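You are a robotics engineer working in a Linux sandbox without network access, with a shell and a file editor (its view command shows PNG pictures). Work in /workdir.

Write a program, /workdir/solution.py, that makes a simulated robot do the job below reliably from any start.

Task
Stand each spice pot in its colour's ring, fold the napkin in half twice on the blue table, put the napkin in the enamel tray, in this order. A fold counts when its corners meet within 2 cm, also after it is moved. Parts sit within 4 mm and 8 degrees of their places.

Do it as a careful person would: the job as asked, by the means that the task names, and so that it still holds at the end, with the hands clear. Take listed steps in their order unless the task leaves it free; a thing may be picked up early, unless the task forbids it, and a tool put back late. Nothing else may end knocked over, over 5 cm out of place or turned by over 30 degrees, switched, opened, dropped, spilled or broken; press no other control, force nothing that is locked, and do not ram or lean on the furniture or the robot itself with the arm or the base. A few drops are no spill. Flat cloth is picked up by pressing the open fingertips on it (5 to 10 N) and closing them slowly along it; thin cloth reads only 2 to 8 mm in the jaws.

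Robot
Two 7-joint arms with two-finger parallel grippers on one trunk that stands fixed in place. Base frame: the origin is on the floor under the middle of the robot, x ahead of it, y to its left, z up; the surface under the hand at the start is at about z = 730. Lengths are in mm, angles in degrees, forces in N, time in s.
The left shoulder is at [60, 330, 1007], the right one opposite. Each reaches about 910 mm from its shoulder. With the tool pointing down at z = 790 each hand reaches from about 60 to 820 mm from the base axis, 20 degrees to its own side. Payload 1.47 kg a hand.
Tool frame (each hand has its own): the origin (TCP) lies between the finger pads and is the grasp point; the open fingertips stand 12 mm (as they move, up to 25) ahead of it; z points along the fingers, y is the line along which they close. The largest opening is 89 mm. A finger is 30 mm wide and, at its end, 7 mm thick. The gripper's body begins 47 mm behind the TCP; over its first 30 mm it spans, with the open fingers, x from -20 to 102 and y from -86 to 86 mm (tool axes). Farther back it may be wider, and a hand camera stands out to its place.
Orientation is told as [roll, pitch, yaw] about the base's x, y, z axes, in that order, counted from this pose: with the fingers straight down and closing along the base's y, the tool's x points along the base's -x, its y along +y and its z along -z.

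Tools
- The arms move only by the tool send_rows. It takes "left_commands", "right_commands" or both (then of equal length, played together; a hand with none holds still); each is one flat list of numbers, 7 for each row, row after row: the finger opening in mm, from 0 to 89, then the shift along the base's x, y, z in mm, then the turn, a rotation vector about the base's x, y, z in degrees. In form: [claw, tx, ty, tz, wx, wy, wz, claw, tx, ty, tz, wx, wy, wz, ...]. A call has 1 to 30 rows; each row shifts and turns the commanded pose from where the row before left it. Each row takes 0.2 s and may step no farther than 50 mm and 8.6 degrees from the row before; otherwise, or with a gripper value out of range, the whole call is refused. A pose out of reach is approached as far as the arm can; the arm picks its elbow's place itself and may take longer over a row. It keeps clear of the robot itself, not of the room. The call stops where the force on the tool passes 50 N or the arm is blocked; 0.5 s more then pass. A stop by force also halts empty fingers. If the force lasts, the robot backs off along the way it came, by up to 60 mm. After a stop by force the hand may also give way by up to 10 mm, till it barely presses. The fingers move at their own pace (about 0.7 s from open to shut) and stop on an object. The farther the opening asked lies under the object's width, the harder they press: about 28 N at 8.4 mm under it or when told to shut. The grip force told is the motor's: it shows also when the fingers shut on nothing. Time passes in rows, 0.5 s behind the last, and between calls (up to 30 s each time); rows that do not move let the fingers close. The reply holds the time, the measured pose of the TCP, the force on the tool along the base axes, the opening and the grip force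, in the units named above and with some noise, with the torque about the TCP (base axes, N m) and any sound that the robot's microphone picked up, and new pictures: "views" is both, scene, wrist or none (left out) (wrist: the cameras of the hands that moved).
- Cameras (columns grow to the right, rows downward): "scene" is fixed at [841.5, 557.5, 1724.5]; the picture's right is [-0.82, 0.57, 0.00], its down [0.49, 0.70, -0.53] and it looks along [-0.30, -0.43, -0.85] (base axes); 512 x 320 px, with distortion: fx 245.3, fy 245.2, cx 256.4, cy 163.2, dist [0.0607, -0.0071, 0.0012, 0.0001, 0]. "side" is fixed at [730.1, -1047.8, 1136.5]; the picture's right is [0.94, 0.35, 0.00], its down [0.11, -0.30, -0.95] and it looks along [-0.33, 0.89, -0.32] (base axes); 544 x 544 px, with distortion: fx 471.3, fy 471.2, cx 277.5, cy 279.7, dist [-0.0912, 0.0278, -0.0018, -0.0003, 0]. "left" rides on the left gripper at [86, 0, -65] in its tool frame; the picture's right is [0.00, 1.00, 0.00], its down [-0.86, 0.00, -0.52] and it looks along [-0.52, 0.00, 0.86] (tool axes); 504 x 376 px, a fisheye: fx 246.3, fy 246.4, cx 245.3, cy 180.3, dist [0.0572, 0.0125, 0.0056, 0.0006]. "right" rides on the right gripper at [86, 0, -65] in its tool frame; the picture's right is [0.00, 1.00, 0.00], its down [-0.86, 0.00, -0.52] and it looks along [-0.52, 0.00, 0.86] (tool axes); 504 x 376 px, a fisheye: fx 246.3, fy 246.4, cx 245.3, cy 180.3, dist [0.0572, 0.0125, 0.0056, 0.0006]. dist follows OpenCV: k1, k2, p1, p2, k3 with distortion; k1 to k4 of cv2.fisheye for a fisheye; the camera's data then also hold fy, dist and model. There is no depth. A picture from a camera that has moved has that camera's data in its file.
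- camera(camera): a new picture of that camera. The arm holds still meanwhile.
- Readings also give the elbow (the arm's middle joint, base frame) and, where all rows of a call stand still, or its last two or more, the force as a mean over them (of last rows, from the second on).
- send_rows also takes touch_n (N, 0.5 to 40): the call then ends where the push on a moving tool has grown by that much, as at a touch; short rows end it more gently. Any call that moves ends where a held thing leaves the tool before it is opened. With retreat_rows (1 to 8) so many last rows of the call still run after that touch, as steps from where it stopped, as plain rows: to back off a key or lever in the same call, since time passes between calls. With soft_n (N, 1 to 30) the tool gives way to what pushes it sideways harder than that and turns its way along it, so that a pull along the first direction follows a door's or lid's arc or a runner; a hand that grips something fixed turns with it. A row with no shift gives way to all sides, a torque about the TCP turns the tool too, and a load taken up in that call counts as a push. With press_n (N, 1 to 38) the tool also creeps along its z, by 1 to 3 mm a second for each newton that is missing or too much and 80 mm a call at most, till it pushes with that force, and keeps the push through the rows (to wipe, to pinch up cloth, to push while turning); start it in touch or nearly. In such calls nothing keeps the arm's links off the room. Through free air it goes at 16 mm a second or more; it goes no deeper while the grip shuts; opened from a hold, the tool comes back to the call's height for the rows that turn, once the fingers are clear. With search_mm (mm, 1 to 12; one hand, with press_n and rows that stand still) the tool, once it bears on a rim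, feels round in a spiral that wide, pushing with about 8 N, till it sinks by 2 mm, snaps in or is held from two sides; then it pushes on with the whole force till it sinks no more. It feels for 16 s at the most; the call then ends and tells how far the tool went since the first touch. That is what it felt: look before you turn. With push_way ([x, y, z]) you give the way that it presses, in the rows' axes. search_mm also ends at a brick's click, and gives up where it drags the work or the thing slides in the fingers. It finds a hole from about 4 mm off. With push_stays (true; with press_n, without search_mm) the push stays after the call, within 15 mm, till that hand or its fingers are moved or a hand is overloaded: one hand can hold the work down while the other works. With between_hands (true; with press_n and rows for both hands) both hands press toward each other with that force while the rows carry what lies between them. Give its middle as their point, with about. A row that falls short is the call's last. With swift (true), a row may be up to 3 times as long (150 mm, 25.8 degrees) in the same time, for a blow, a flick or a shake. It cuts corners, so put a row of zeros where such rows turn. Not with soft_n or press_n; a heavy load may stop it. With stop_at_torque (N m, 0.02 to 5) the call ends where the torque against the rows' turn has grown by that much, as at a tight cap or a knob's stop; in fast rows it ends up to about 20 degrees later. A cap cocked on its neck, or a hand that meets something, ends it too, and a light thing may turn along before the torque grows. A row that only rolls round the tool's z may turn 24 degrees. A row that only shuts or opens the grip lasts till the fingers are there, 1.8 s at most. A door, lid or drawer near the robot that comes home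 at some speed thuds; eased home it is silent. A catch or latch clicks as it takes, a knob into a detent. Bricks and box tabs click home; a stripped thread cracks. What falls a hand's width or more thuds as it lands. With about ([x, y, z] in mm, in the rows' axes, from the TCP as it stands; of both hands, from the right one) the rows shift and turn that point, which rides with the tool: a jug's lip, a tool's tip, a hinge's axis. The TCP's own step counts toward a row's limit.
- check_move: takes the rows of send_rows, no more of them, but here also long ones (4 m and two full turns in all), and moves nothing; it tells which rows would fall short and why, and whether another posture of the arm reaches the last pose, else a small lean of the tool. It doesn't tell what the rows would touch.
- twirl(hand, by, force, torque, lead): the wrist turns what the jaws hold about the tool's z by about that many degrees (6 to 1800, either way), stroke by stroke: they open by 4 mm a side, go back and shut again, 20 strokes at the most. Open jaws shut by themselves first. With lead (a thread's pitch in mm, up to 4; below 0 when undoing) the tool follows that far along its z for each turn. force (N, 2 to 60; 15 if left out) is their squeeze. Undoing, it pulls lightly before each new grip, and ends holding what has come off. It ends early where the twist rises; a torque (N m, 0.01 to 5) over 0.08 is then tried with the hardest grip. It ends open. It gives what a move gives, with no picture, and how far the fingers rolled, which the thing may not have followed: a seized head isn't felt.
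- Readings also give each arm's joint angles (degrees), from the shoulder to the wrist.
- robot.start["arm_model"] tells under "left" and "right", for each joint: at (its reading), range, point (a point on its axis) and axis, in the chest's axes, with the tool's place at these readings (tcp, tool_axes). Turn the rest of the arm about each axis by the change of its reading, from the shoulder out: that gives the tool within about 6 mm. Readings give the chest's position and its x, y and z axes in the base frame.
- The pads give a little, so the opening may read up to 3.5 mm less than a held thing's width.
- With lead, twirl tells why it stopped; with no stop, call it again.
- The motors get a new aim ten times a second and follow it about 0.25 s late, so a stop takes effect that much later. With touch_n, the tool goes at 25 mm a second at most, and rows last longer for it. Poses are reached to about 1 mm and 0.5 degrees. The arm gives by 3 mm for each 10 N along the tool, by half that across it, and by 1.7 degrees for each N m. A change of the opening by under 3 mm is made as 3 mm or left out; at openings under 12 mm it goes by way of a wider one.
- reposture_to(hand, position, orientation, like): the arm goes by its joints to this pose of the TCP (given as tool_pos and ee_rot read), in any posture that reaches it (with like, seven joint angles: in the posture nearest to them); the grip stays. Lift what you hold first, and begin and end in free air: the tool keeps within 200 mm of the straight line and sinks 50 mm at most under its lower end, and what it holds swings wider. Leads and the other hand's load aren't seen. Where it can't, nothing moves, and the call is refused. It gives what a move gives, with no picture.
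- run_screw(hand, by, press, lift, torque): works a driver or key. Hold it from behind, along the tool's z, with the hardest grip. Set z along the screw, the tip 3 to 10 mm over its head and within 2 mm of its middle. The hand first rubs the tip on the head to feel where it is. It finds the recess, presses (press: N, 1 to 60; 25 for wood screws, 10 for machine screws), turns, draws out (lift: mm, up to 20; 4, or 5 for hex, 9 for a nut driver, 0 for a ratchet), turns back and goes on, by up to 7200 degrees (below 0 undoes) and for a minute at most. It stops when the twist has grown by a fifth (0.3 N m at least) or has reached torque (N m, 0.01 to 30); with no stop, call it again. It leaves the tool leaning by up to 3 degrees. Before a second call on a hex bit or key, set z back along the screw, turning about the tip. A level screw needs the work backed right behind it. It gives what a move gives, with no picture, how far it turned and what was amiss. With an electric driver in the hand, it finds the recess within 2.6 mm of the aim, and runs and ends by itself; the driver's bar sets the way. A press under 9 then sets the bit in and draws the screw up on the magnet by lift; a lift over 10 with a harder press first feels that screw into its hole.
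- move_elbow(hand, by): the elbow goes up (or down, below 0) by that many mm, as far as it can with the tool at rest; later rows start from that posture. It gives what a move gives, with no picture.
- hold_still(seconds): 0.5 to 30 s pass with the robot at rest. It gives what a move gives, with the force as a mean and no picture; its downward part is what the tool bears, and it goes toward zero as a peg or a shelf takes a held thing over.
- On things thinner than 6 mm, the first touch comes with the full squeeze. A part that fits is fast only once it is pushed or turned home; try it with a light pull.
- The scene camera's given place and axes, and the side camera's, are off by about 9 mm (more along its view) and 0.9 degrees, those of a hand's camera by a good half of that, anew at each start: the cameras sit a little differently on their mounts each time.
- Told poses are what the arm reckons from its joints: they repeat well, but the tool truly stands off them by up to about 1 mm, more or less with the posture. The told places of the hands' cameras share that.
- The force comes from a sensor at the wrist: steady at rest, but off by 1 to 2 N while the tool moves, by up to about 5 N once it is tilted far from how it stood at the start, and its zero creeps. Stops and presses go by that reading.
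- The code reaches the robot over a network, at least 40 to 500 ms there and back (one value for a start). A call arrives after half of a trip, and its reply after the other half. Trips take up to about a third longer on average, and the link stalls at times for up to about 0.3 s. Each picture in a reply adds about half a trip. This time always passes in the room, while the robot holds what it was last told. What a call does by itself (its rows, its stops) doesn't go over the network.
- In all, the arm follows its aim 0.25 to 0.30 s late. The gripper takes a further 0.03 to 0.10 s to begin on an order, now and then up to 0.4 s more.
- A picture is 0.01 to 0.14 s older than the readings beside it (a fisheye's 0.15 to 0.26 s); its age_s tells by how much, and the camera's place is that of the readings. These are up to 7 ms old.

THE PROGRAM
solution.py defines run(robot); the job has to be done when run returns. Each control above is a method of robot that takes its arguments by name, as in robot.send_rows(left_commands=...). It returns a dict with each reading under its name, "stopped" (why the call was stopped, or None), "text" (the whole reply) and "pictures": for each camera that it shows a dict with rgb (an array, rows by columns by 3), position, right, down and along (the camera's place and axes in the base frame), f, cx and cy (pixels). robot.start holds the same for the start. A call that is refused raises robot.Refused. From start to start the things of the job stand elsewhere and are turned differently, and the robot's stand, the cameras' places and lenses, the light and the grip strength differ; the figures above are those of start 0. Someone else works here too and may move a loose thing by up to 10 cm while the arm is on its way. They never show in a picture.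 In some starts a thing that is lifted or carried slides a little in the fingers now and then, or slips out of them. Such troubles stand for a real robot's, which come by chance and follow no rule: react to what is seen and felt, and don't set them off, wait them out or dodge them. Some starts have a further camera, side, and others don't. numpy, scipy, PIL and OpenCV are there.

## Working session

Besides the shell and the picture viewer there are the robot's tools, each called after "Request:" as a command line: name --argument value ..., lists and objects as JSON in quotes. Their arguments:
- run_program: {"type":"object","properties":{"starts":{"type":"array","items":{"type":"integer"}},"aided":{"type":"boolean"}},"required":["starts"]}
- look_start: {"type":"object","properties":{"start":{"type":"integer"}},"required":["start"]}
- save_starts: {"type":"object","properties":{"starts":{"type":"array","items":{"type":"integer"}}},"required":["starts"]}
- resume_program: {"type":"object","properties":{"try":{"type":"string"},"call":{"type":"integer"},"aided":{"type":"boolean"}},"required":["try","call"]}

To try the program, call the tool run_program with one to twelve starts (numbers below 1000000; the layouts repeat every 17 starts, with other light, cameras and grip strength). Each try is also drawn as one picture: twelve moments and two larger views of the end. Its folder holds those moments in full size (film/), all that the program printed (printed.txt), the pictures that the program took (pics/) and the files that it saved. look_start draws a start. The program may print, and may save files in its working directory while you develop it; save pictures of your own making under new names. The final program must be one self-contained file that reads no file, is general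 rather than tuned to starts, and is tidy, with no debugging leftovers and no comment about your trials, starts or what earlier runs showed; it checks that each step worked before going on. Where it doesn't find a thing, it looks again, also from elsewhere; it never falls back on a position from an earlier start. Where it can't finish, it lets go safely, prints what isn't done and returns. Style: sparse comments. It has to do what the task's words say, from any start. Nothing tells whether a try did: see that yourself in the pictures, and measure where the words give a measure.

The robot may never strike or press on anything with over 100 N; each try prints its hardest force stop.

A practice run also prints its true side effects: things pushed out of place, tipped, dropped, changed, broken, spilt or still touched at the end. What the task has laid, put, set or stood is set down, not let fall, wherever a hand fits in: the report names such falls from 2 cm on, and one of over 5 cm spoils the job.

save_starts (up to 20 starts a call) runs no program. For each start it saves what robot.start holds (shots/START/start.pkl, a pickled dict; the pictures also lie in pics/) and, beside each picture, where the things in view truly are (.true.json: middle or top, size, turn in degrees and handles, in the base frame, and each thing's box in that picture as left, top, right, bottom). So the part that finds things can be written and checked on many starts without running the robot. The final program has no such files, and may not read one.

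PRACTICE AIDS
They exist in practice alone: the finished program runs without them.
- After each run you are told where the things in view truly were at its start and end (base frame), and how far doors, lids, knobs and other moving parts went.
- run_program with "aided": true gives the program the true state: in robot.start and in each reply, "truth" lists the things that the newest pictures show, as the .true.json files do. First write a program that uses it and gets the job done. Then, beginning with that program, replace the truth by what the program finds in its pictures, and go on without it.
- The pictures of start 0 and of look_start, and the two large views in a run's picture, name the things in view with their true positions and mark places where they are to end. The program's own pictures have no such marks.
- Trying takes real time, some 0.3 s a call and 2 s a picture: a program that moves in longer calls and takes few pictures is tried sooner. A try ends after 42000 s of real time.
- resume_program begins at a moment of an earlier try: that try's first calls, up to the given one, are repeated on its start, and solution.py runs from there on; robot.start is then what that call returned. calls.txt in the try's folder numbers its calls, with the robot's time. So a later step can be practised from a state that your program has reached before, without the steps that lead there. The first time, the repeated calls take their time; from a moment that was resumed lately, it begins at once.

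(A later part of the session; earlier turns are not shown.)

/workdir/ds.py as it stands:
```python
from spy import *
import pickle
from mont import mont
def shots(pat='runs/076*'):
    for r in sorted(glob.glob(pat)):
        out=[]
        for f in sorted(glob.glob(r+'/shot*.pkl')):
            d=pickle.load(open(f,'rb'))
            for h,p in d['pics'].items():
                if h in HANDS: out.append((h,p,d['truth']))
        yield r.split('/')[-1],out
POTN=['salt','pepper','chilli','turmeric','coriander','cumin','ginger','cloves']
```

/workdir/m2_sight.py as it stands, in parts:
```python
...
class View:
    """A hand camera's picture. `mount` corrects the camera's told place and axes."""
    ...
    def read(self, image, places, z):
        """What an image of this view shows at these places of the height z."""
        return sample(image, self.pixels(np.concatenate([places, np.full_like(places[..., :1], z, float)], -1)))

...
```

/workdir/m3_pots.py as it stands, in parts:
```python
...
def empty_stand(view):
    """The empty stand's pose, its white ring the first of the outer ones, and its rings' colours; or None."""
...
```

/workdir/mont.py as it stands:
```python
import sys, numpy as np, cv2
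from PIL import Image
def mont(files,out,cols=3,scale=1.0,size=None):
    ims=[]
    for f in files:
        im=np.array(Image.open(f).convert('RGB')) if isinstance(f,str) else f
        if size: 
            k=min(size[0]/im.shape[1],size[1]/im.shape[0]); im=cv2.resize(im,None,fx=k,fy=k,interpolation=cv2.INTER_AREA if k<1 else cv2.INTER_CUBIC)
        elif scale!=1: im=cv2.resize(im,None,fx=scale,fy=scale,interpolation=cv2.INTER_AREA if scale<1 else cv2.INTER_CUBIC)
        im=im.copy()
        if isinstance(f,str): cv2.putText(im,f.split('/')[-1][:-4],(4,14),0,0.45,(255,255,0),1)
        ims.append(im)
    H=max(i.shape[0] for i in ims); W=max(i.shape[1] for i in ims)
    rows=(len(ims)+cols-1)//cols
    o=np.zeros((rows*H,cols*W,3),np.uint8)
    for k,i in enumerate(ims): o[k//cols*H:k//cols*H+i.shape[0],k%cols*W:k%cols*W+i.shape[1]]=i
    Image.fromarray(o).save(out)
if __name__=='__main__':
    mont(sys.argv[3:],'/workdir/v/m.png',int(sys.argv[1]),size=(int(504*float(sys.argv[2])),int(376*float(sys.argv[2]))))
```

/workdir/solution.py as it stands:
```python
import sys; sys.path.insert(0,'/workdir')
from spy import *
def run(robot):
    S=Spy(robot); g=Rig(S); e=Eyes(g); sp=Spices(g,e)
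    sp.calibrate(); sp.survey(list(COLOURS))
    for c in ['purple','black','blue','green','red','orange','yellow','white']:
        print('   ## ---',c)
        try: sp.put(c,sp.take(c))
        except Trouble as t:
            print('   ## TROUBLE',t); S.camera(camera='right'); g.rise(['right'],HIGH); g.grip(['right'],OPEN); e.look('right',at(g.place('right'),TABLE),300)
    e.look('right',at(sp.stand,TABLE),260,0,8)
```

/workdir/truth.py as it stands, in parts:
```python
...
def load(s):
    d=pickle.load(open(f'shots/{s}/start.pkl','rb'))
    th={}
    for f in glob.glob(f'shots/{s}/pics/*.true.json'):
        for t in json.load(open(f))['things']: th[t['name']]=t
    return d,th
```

```bash
cd /workdir && grep -A22 -- "--- purple" runs/077_start13/log.txt | cut -c1-150; grep -A14 -- "--- black" runs/077_start13/log.txt | cut -c1-150;  sed -n 1,32p runs/077_start0/log.txt | grep -v camera | cut -c1-150; python3 - <<'E'
from ds import *
np.set_printoptions(precision=2)
for name,sh in shots('runs/077*'):
    st=sh[-1][2]['spice stand']
    for h,m in(('left',[-4.4,1,10.8,-.6,.5,0] if name[-2:]=='t0' else [-2.8,1.1,-1.3,-.5,.1,1.3]),('right',[-5.8,4,-4.1,-.5,.2,.1] if name[-2:]=='t0' else [-3.5,1,-.5,.2,-.5,.5])):
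        o=[]
        for hh,p,T in sh[:22]:
            if hh==h:
                v=View(p,np.array(m),88.5); r=empty_stand(v)
                o.append(r and (r[0][:2]-T['spice stand']['centre'][:2]).round(1).tolist())
        print(name,h,o)
E
```

```text
   ## --- purple
70 repo  2s t111  |r [ 540 -156  891] y-160 F[0 0 0] gap88.8 g0 q[ 20  12   0 115   0  53   0] e-291
71 send  1s t112  |r [ 539 -153  860] y-160 F[0 0 0] gap88.8 g0
72 camera {'camera': 'right'}
   ## pot purple [ 570.1 -147.3] 0.8 20.047037931352317 0
73 send  1s t114  |r [ 570 -148  819] y-160 F[0 0 0] gap48.1 g0
74 send touch_n=4 1s t116  |r [ 571 -147  778] y-160 F[0 0 0] gap48.5 g0
75 send  1s t118  |r [ 570 -147  778] y-160 F[0 0 0] gap30.0 g24
76 send  1s t119  |r [ 570 -148  891] y-160 F[ 0  0 -1] gap30.0 g24
77 send  2s t121  |r [ 362 -273  889] y-169 F[0 0 0] gap30.0 g24
78 camera {'camera': 'right'}
   ## stand [ 416.8 -263.7  278.3] [ 417.4 -263.1  279. ]
79 send  2s t124  |r [ 418 -264  812] y-170 F[1 0 2] gap29.6 g18
80 send touch_n=3 1s t125 stopped in row 1 (right hand): the force on the tool changed |r [ 417 -264  813] y-170 F[0 0 1] gap29.6 g22
   ## rim
81 send press_n=8 search_mm=5 19s t142  |r [ 423 -267  812] y-169 F[2 3 5] gap29.6 g23
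     > the right tool went since the first touch: [5.0, -2.9, 0.0]
   ## depth 23.5
82 send  1s t144  |r [ 423 -267  812] y-169 F[0 0 0] gap40.3 g0
83 send  1s t145  |r [ 420 -269  886] y-170 F[0 0 0] gap40.3 g0
84 send  1s t146  |r [ 420 -269  886] y-170 F[0 0 0] gap87.7 g0
   ## --- black
85 repo  2s t149  |r [ 827 -462  890] y170 F[0 0 0] gap87.7 g0 q[-10  48   0  71   1  31  -1] e-372
   ## --- black
85 repo  2s t149  |r [ 827 -462  890] y170 F[0 0 0] gap87.7 g0 q[-10  48   0  71   1  31  -1] e-372
86 send  1s t150  |r [ 825 -462  860] y170 F[ 0  0 -1] gap87.7 g0
87 camera {'camera': 'right'}
   ## pot black [ 854.7 -465.9] 1.0 -9.758142620746021 30
88 send  1s t152  |r [ 855 -466  820] y170 F[0 0 0] gap47.7 g0
89 send touch_n=4 1s t154  |r [ 855 -466  778] y170 F[0 0 0] gap47.7 g0
90 send  1s t156  |r [ 855 -466  778] y170 F[0 0 0] gap19.6 g0
91 send  1s t157  |r [ 855 -466  778] y170 F[0 0 0] gap47.7 g0
92 send  1s t159  |r [ 855 -466  889] y170 F[0 0 0] gap47.7 g0
93 send  1s t162  |r [ 855 -466  890] y170 F[0 0 0] gap87.7 g0
94 repo  1s t163  |r [ 826 -461  890] y170 F[0 0 0] gap87.7 g0 q[-9 47  0 72  1 31 -1] e-371
95 send  1s t165  |r [ 825 -461  861] y170 F[0 0 0] gap87.7 g0
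96 camera {'camera': 'right'}
   ## pot black [ 767.6 -477.5] 0.89 -9.70234728102638 30
1 repo  3s t5  |l [ 330  400 1000] y-90 F[0 0 0] gap88.9 g0 q[-16 -40   1 146   1  74  75] e290
2 repo  3s t9  |r [ 461 -244 1005] y-168 F[0 0 0] gap88.9 g0 q[ 12 -13   0 124   0  69   0] e-333
4 repo  1s t11  |r [ 501 -202  956] y151 F[0 0 0] gap88.9 g0 q[ 11  -1   5 120   0  61  44] e-317
6 repo  2s t14  |r [ 460 -146  890] y76 F[0 0 0] gap88.9 g0 q[ 15   0  10 130   0  50 128] e-308
7 send  0s t14  |r [ 460 -147  874] y76 F[0 0 0] gap88.9 g0
9 send  1s t16  |r [ 460 -146  890] y76 F[0 0 0] gap88.9 g0
10 repo  1s t18  |r [ 423 -169  890] y166 F[0 0 0] gap88.9 g0 q[ 24  -8   0 139   0  48  38] e-325
11 send  1s t19  |r [ 424 -169  872] y166 F[0 0 0] gap88.9 g0
13 send  1s t20  |r [ 424 -169  890] y166 F[0 0 0] gap88.9 g0
14 repo  1s t23  |r [ 445 -206  890] y-104 F[0 0 0] gap88.9 g0 q[ 18  -6   0 138   0  49 -59] e-324
15 send  0s t24  |r [ 446 -206  873] y-104 F[0 0 0] gap88.9 g0
17 send  1s t25  |r [ 446 -206  890] y-104 F[0 0 0] gap88.9 g0
18 repo  1s t27  |r [ 476 -185  892] y-23 F[0 0 0] gap88.9 g0 q[  21    0   -1  130    0   50 -137] e-313
20 repo  2s t30  |r [ 424 -229  990] y-119 F[0 0 0] gap88.9 g0 q[ 15 -19   0 132   0  66 -46] e-341
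   ## cal 5 [-5.1  4.  -4.1 -0.5  0.1  0.1] [ 446.8 -171.8  237.5] 0.3106080177548357
22 repo  2s t34  |r [ 330 -400 1000] y90 F[0 0 0] gap88.9 g0 q[-16 -40   1 146   1  74  75] e-289
23 repo  2s t36  |l [ 411 -128 1019] y127 F[0 0 0] gap88.9 g0 q[52 20  0 82  0 78  0] e211
25 repo  1s t37  |l [ 462 -191  926] y128 F[0 0 0] gap88.9 g0 q[52 41  1 65 -1 74  0] e147
27 repo  1s t40  |l [ 436 -190 1003] y58 F[0 0 0] gap88.9 g0 q[ 53  36   2  60  -1  83 -68] e157
29 repo  2s t44  |l [ 467 -165 1003] y-162 F[0 0 0] gap88.9 g0 q[51 36  0 60  0 84 68] e163
   ## cal 3 [-5.   1.8 10.5 -0.5  0.6  0.1] 1.029202482349544
077_start0 left [None, [-0.1, -1.2], [-2.1, -2.6], [-1.1, 0.3], None, [0.3, -0.8], [-2.0, -2.3], [-0.8, 0.3]]
077_start0 right [[-0.7, -0.5], [-0.0, -0.9], [-0.2, -0.7], [0.3, -0.6], [-0.6, -0.8], [-0.2, -0.9], None, [-1.0, -0.1], [-0.3, -0.7], [-0.8, -0.2], [-0.2, -0.5], [-0.3, -0.6], [-0.5, -0.6], None]
077_start13 left [[-2.2, 0.1], [-1.0, -0.9], [-1.0, 0.2], [0.4, 0.1], [0.0, -0.5], [-0.8, -0.6], [-1.3, -0.2], [0.1, -0.4]]
077_start13 right [[-0.8, -0.1], [-0.2, -0.2], [-0.4, -0.8], [-0.5, -0.5], [-0.2, -0.2], [-0.6, -0.2], None, [-0.4, -0.3], [-0.6, -1.6], [-0.6, -0.5], [-0.3, -0.8], [-0.6, -0.0], [-0.4, -0.4], [-0.2, -0.1]]
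```

```bash
cd /workdir && python3 - <<'E'
from ds import *
import re
log=open('runs/077_start13/log.txt').read().split('\n')
ns=[int(log[i-1].split()[0]) for i,l in enumerate(log) if l.startswith('   ## stand')]
ims=[]
for f in sorted(glob.glob('runs/077_start13/shot*.pkl')):
    d=pickle.load(open(f,'rb'))
    if d['n'] in ns:
        ims.append(d['pics']['right']['rgb'][:,60:440]); print(d['n'],d['truth']['cloves pot'] if len(ims)==1 else '')
mont(ims,'v/m.png',4)
E
```

```text
78 {'name': 'cloves pot', 'centre': [362.0, -273.0, 869.0], 'size': [30.0, 30.0, 56.0], 'yaw': -169.0, 'tilt': 0, 'foot_top_z': [841.0, 897.0]}
106 
120 
134 
148 
162 
176 
190 
```

View /workdir/v/m.png

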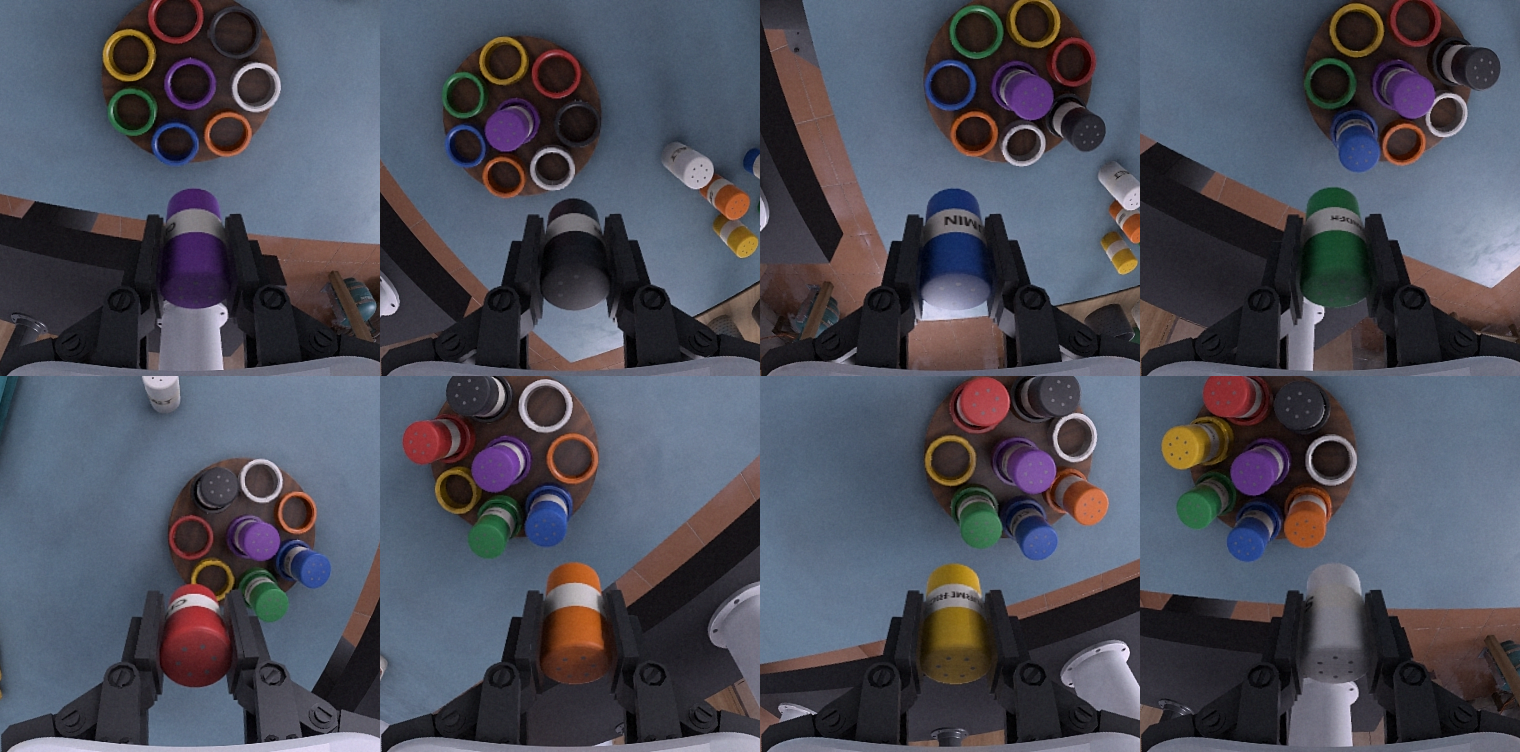

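```bash
cd /workdir; ls; wc -l m*.py spy.py full_aided.py solution.py; cat m1_motion.py m2_sight.py
```

```text
__pycache__
cam.py
crop.py
dev.py
ds.py
dump.py
dump2.py
dv.py
dv_old.py
full_aided.py
kin.py
last.sh
lat.py
m1_motion.py
m1_old.bak
m2_sight.py
m3_pots.py
m4_spices.py
m5_cloth.py
map.py
mont.py
o.sh
oo.sh
orth.py
pics
q.txt
runs
shots
show.sh
solution.py
spy.py
start0
t1.py
t2.py
t3.py
t4.py
t5.py
t6.py
t7.py
t8.py
truth.py
v
v.sh
vv.py
wr.py
wx.py
zoom.py
  218 m1_motion.py
  143 m2_sight.py
  136 m3_pots.py
  136 m4_spices.py
  220 m5_cloth.py
   28 map.py
   19 mont.py
   42 spy.py
   32 full_aided.py
   11 solution.py
  985 total
import numpy as np
import cv2
from scipy import ndimage as ndi
from scipy.optimize import least_squares, linear_sum_assignment
from scipy.spatial.transform import Rotation

HANDS = ("left", "right")
SIDE = {"left": 1, "right": -1}
DOWN = np.diag([-1.0, 1.0, -1.0])
UP = np.array([0.0, 0.0, 1.0])
OPEN = 88
TABLE = 730
HIGH = TABLE + 160


class Trouble(Exception):
    pass


def norm(v):
    return float(np.linalg.norm(v))


def unit(v):
    return np.asarray(v, float) / (norm(v) + 1e-9)


def heading(v):
    return float(np.degrees(np.arctan2(v[1], v[0])))


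def way(angle):
    return np.array([np.cos(np.radians(angle)), np.sin(np.radians(angle))])


def across(v):
    return np.array([-v[1], v[0]])


def wrap(angle, period=360):
    return (angle + period / 2) % period - period / 2


def at(xy, z):
    return np.array([xy[0], xy[1], z], float)


def turn(vector):
    return Rotation.from_rotvec(vector, degrees=True).as_matrix()


def facing(angle, lean=0.0, toward=None):
    """Tool pointing down, its camera on the side `angle`, its fingertips leaning out `toward`."""
    toward = angle if toward is None else toward
    return turn(-lean * at(across(way(toward)), 0)) @ turn((angle + 180) * UP) @ DOWN


def reach_of_tips(opening):
    return float(np.interp(opening, [0, 20, 40, 60, 75, 89], [25, 26, 24.8, 21.7, 17.6, 12.5]))


def tips(xy, z, angle, opening=0, lean=0.0, toward=None):
    """Place, axes and opening of a hand whose fingertips stand at xy, z."""
    R = facing(angle, lean, toward)
    return at(xy, z) - R[:, 2] * reach_of_tips(opening), R, opening


def need(done, what):
    if not done:
        raise Trouble(what)


class Arm:
    def __init__(self, model, start):
        axes, chest = np.array(start["chest axes"], float), np.array(start["chest position"], float)
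        self.zero, self.range = np.array(model["at"], float), np.array(model["range"], float)
        self.points = np.array(model["point"]) @ axes + chest
        self.axes = np.array([unit(a) for a in np.array(model["axis"]) @ axes])
        self.tcp = np.array(model["tcp"]) @ axes + chest
        self.tool = (np.array(model["tool_axes"]) @ axes).T
        self.shoulder = self.points[1]

    def forward(self, q):
        R, t, points, axes = np.eye(3), np.zeros(3), [], []
        for point, axis, angle in zip(self.points, self.axes, q - self.zero):
            points.append(R @ point + t)
            axes.append(R @ axis)
            Q = cv2.Rodrigues(axes[-1] * np.radians(angle))[0]
            R, t = Q @ R, Q @ (t - points[-1]) + points[-1]
        return R @ self.tcp + t, R @ self.tool, np.array(points), np.array(axes)

    def posture(self, p, R, wrist=25, elbow=0):
        """Joint angles for this pose, or None: the last joint near `wrist`, the elbow `elbow` mm out to the left."""
        out = p - self.shoulder
        side = at(across(unit(out[:2])), 0)
        q = np.array([heading(out) * np.sign(self.axes[0, 2]), 10, 0, 100, 0, 70, 0.0])
        if elbow:
            q[:3] += [-60, 25, 60]
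        _, now, _, axes = self.forward(q)
        q[6] = Rotation.from_matrix(R @ now.T).as_rotvec(degrees=True) @ axes[6]
        for _ in range(40):
            x, now, points, axes = self.forward(q)
            if elbow:
                off, slope = elbow - (points[3] - self.shoulder) @ side, np.cross(axes[:3], points[3] - points[:3]) @ side
            else:
                off, slope = -200 * np.radians(q[2]), [0, 0, 200]
            error = np.r_[p - x, 200 * Rotation.from_matrix(R @ now.T).as_rotvec(), off]
            if norm(error) < 1:
                q[6] = wrap(q[6] - wrist) + wrist
                return q
            J = np.vstack([np.cross(axes, x - points).T, 200 * axes.T, np.r_[slope, 0, 0, 0, 0]])
            dq = np.degrees(J.T @ np.linalg.solve(J @ J.T + 200 * np.eye(7), error))
            q += dq * min(1, 20 / np.abs(dq).max())
            q[:6] = np.clip(q[:6], self.range[:6, 0] + 3, self.range[:6, 1] - 3)
            q[3] = max(q[3], 28)
        return None

    def reaches(self, p, R):
        q = self.posture(p, R, wrist=0)
        return q is not None and abs(q[6]) < 165


class Rig:
    def __init__(self, robot):
        self.robot, self.state = robot, robot.start
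        self.arm = {h: Arm(robot.start["arm_model"][h], robot.start) for h in HANDS}
        self.claw = {h: OPEN if self.gap(h) > 80 else self.gap(h) * (self.gap(h) > 15) for h in HANDS}

    def place(self, hand):
        return np.array(self.state[hand + "_tool_pos"], float)

    def axes(self, hand):
        return Rotation.from_euler("xyz", self.state[hand + "_ee_rot"], degrees=True).as_matrix() @ DOWN

    def gap(self, hand):
        return self.state[hand + "_finger_gap"]

    def force(self, hand):
        return np.array(self.state[hand + "_contact_force"], float)

    def joints(self, hand):
        return np.array(self.state[hand + "_joint angles"], float)

    def rows(self, rows, **options):
        """Plays rows; tells whether they all ran."""
        for hand, table in rows.items():
            table = np.array(table, float).reshape(-1, 7)
            self.claw[hand] = table[-1, 0]
            options[hand + "_commands"] = table.ravel().tolist()
        self.state = self.robot.send_rows(**options)
        return not self.state["stopped"] and "out of reach" not in self.state["text"]

    def move(self, paths, step=45, **options):
        """Each hand runs through its list of (place, axes, opening); what is left out stays."""
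        now = {h: (self.place(h), self.axes(h), self.claw[h]) for h in paths}
        rows = {h: [] for h in paths}
        for goals in zip(*paths.values()):
            legs = {}
            for hand, goal in zip(paths, goals):
                goal = [a if b is None else b for a, b in zip(now[hand], [*goal, None, None])]
                spin = Rotation.from_matrix(goal[1] @ now[hand][1].T).as_rotvec(degrees=True)
                legs[hand] = np.r_[np.asarray(goal[0], float) - now[hand][0], spin]
                now[hand] = goal
            n = int(np.ceil(max(max(norm(d[:3]) / step, norm(d[3:]) / 8, 1) for d in legs.values())))
            for hand, leg in legs.items():
                rows[hand] += [[now[hand][2], *(leg / n)]] * n
        count = len(next(iter(rows.values())))
        return all(self.rows({h: r[k:k + 30] for h, r in rows.items()}, **options) for k in range(0, count, 30))

    def go(self, hand, place=None, axes=None, opening=None, **options):
        return self.move({hand: [(place, axes, opening)]}, **options)

    def grip(self, hands, opening, **options):
        return self.rows({h: [[opening, 0, 0, 0, 0, 0, 0]] * 2 for h in hands}, **options)

    def swing(self, hand, place, axes, **manner):
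        """Through free air to a pose, with the elbow up and the wrist unwound."""
        place = np.asarray(place, float)
        q = self.arm[hand].posture(place, axes, **manner)
        if q is None:
            return False
        q[6] = np.clip(q[6], -172, 172)
        rot = Rotation.from_matrix(axes @ DOWN).as_euler("xyz", degrees=True)
        try:
            self.state = self.robot.reposture_to(
                hand=hand, position=place.tolist(), orientation=rot.tolist(), like=q.tolist())
        except self.robot.Refused:
            return False
        return not self.state["stopped"] and norm(self.place(hand) - place) < 8

    def fly(self, hand, place, axes):
        """Up, over and down to a pose."""
        self.rise([hand], HIGH)
        return self.swing(hand, at(place, max(place[2], HIGH)), axes) and (place[2] >= HIGH or self.go(hand, place))

    def flies(self, hand, place, axes):
        return all(self.arm[hand].reaches(at(place, z), axes) for z in {max(place[2], HIGH), place[2]})

    def bearing(self, hand, xy):
        return heading(xy[:2] - self.arm[hand].shoulder[:2])

    def reaching(self, hand, xy, z, angle, opening=0):
        """Like tips, but leaning where the upright tool would be too far from the shoulder or too near."""
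        out = xy - self.arm[hand].shoulder[:2]
        upright = np.clip(norm(out), 190, np.interp(z, [735, 875, 1035, 1100], [705, 690, 640, 605]))
        return tips(xy, z, angle, opening, np.clip((norm(out) - upright) / 3.3, -20, 40), heading(out))

    def rise(self, hands, z=880):
        low = [h for h in hands if self.place(h)[2] < z - 5]
        return not low or self.move({h: [(at(self.place(h), z),)] for h in low})

    def rest(self, hand):
        """Out of the other hand's way."""
        goal = np.array([330, SIDE[hand] * 400, 1000.0])
        if norm(self.place(hand) - goal) > 30:
            self.rise([hand])
            if not self.swing(hand, goal, facing(SIDE[hand] * 90)):
                self.go(hand, goal)
# Tints are log(red / green), log(blue / green) and half the log of the brightness, all against the blue table's.
COLOURS = {"purple": (0.6, 0.55, 0), "white": (0.18, -0.1, 0.25), "black": (0.16, -0.02, -0.35),
           "red": (1.05, -0.09, -0.15), "yellow": (0.36, -1.0, 0), "green": (-0.48, -0.5, -0.15),
           "blue": (-0.2, 0.42, -0.1), "orange": (0.71, -0.66, -0.05)}
GROUNDS = {"table": (0, 0, 0), "shade": (0, 0, -0.17), "teal": (-0.45, -0.12, -0.1), "wood": (0.45, -0.22, -0.35)}
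NAMES = [*COLOURS, *GROUNDS]
CAMERA = np.array([86.0, 0, -65])


def circle(count):
    return way(np.arange(count) * 360 / count).T


def sample(image, pixels):
    """The image at these (column, row) places."""
    flat = np.float32(pixels).reshape(-1, 2)
    grid = np.resize(flat, (len(flat) // 1000 + 1, 1000, 2))
    values = cv2.remap(image, grid, None, cv2.INTER_LINEAR, borderMode=cv2.BORDER_REPLICATE)
    return values.reshape(-1, *image.shape[2:])[:len(flat)].reshape(pixels.shape[:-1] + image.shape[2:])


class View:
    """A hand camera's picture. `mount` corrects the camera's told place and axes."""

    def __init__(self, picture, mount, gap):
        self.picture, self.image = picture, picture["rgb"].astype(np.float32)
        self.focal, self.centre = np.array([picture["f"], picture["fy"]]), np.array([picture["cx"], picture["cy"]])
        self.angles = np.linspace(0, np.pi, 1000)
        self.radii = self.angles * np.polyval([*picture["dist"][::-1], 1], self.angles ** 2)
        self.told = np.array([picture[k] for k in ("right", "down", "along")], float).T
        self.names = None
        self.aim(np.zeros(6))
        self.clear = self.unhidden(gap)
        self.aim(mount)
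        light = np.log(cv2.GaussianBlur(self.image, (0, 0), 0.8) + 8)
        tint = np.dstack([light[..., 0] - light[..., 1], light[..., 2] - light[..., 1], light.mean(-1) / 2])
        blue = (self.clear > 0) & (abs(tint[..., 0] + 0.22) < 0.16) & (abs(tint[..., 1] - 0.18) < 0.12)
        self.tint = tint - np.median(tint[blue | ~blue.any()], 0)

    def aim(self, mount):
        self.place, self.axes = self.picture["position"] + self.told @ mount[:3], self.told @ turn(mount[3:])

    def unhidden(self, gap):
        """1 where the picture shows neither the gripper nor the lens's rim."""
        rows, columns = np.indices(self.image.shape[:2])
        clear = np.uint8((np.hypot(columns - self.centre[0], rows - self.centre[1]) < 1.17 * self.focal[0]) & (rows < 325))
        tool = self.told @ np.array([[0, 1, 0], [-0.857, 0, -0.515], [-0.515, 0, 0.857]])
        for side in (-1, 1):
            outline = [(gap / 2 - 4, reach_of_tips(gap) + 4), (gap / 2 + 13, reach_of_tips(gap) + 4), (gap / 2 - 8, -47),
                       (gap / 2 + 32, -25), (95, -47)]
            corners = [[x, side * y, z] for x in (-20, 20) for y, z in outline] - CAMERA
            cv2.fillConvexPoly(clear, cv2.convexHull(np.int32(self.pixels(self.place + corners @ tool.T))), 0)
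        clear[[0, -1]] = clear[:, [0, -1]] = 0
        return clear.astype(np.float32)

    def pixels(self, points):
        local = (points - self.place) @ self.axes
        aside = np.hypot(local[..., 0], local[..., 1]) + 1e-9
        radius = np.interp(np.arctan2(aside, local[..., 2]), self.angles, self.radii)
        return local[..., :2] * (radius / aside)[..., None] * self.focal + self.centre

    def ground(self, pixels, z):
        """Where these pixels' rays meet the height z."""
        flat = (pixels - self.centre) / self.focal
        radius = np.hypot(flat[..., 0], flat[..., 1])[..., None] + 1e-9
        angle = np.interp(radius, self.radii, self.angles)
        rays = np.concatenate([flat * np.sin(angle) / radius, np.cos(angle)], -1) @ self.axes.T
        return self.place[:2] + rays[..., :2] * (z - self.place[2]) / np.minimum(rays[..., 2:], -0.05)

    def read(self, image, places, z):
        """What an image of this view shows at these places of the height z."""
        return sample(image, self.pixels(np.concatenate([places, np.full_like(places[..., :1], z, float)], -1)))

    def sees(self, places, z):
        return self.read(self.clear, places, z) > 0.99

    def paint(self, colour):
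        """1 where the picture is nearer to this colour than to any other."""
        if self.names is None:
            tints = [*COLOURS.values(), *GROUNDS.values()]
            self.names = np.argmin([((self.tint - np.float32(t)) ** 2).sum(-1) for t in tints], 0)
        return (self.names == NAMES.index(colour)) * self.clear

    def snap(self, points, normals, reach=2.5):
        """The shift that lays these outline points on the picture's edges."""
        steps, shift = np.arange(-reach, reach + 0.1, 0.25), np.zeros(2)
        smooth = cv2.GaussianBlur(self.image, (0, 0), 0.7)
        for _ in range(2):
            lines = points[:, None] + shift + normals[:, None] * steps[:, None]
            slope = np.linalg.norm(sample(smooth, lines + 0.7 * normals[:, None]) - sample(smooth, lines - 0.7 * normals[:, None]), axis=-1)
            peak = np.maximum(slope - 0.6 * slope.max(1, keepdims=True), 1e-6)
            offset, weight = peak @ steps / peak.sum(1), np.minimum(slope.max(1) / 15, 1) * sample(self.clear, points)
            shift += least_squares(lambda s: np.r_[weight * (normals @ s - offset), 0.1 * s], [0, 0], loss="cauchy", f_scale=0.5).x
        return shift


def grid(reach, step):
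    line = np.arange(-(reach // step), reach // step + 1) * step
    return np.stack(np.meshgrid(line, line, indexing="ij"), -1)


def spot_filter(radius, width, step):
    """Averages over a ring; over a disc if `radius` is 0."""
    kernel = np.float32(abs(np.linalg.norm(grid(radius + width + step, step), axis=-1) - radius) <= width)
    return kernel / kernel.sum()


class Eyes:
    """The hands' cameras, and a map of where they have seen the bare table."""

    def __init__(self, rig):
        self.rig, self.mount = rig, {h: np.zeros(6) for h in HANDS}
        self.places = grid(900, 5)[70:-70] + [650, -50]
        self.bare, self.seen = np.zeros((2, *self.places.shape[:2]), bool)

    def view(self, hand):
        return View(self.rig.robot.camera(camera=hand)["pictures"][hand], self.mount[hand], self.rig.gap(hand))

    def look(self, hand, target, distance, twist=0, slant=19):
        """A view of `target`, which lies `slant` degrees off the fingers' line; None if the hand cannot get there."""
        rig, out = self.rig, self.rig.bearing(hand, target)
        offset = CAMERA + distance * np.array([-np.sin(np.radians(slant)), 0, np.cos(np.radians(slant))])
        for lean in (0, 10, -10, 20, 30, -20, 40, 50, 60):
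            axes = facing(out + twist, lean, out)
            place = target - axes @ offset
            if place[2] > TABLE + 125 and rig.flies(hand, place, axes):
                return self.view(hand) if rig.fly(hand, place, axes) else None
        return None

    def chart(self, view):
        tint = view.read(view.tint, self.places, TABLE)
        near = np.linalg.norm(self.places - view.place[:2], axis=-1) < 1.4 * (view.place[2] - TABLE)
        seen = near & view.sees(self.places, TABLE)
        self.seen |= seen
        self.bare |= seen & (np.hypot(tint[..., 0], tint[..., 1]) < 0.1) & (abs(tint[..., 2]) < 0.25)

    def room(self, places, small=0):
        """How far these places are from anything but bare table and things under `small` across."""
        blocked = ~self.bare
        if small:
            blocked = cv2.morphologyEx(np.uint8(blocked), cv2.MORPH_OPEN, np.uint8(spot_filter(0, small / 2, 5) > 0)) > 0
        room = np.float32(5 * ndi.distance_transform_edt(~blocked))
        return sample(room, ((places - self.places[0, 0]) / 5)[..., ::-1])
```

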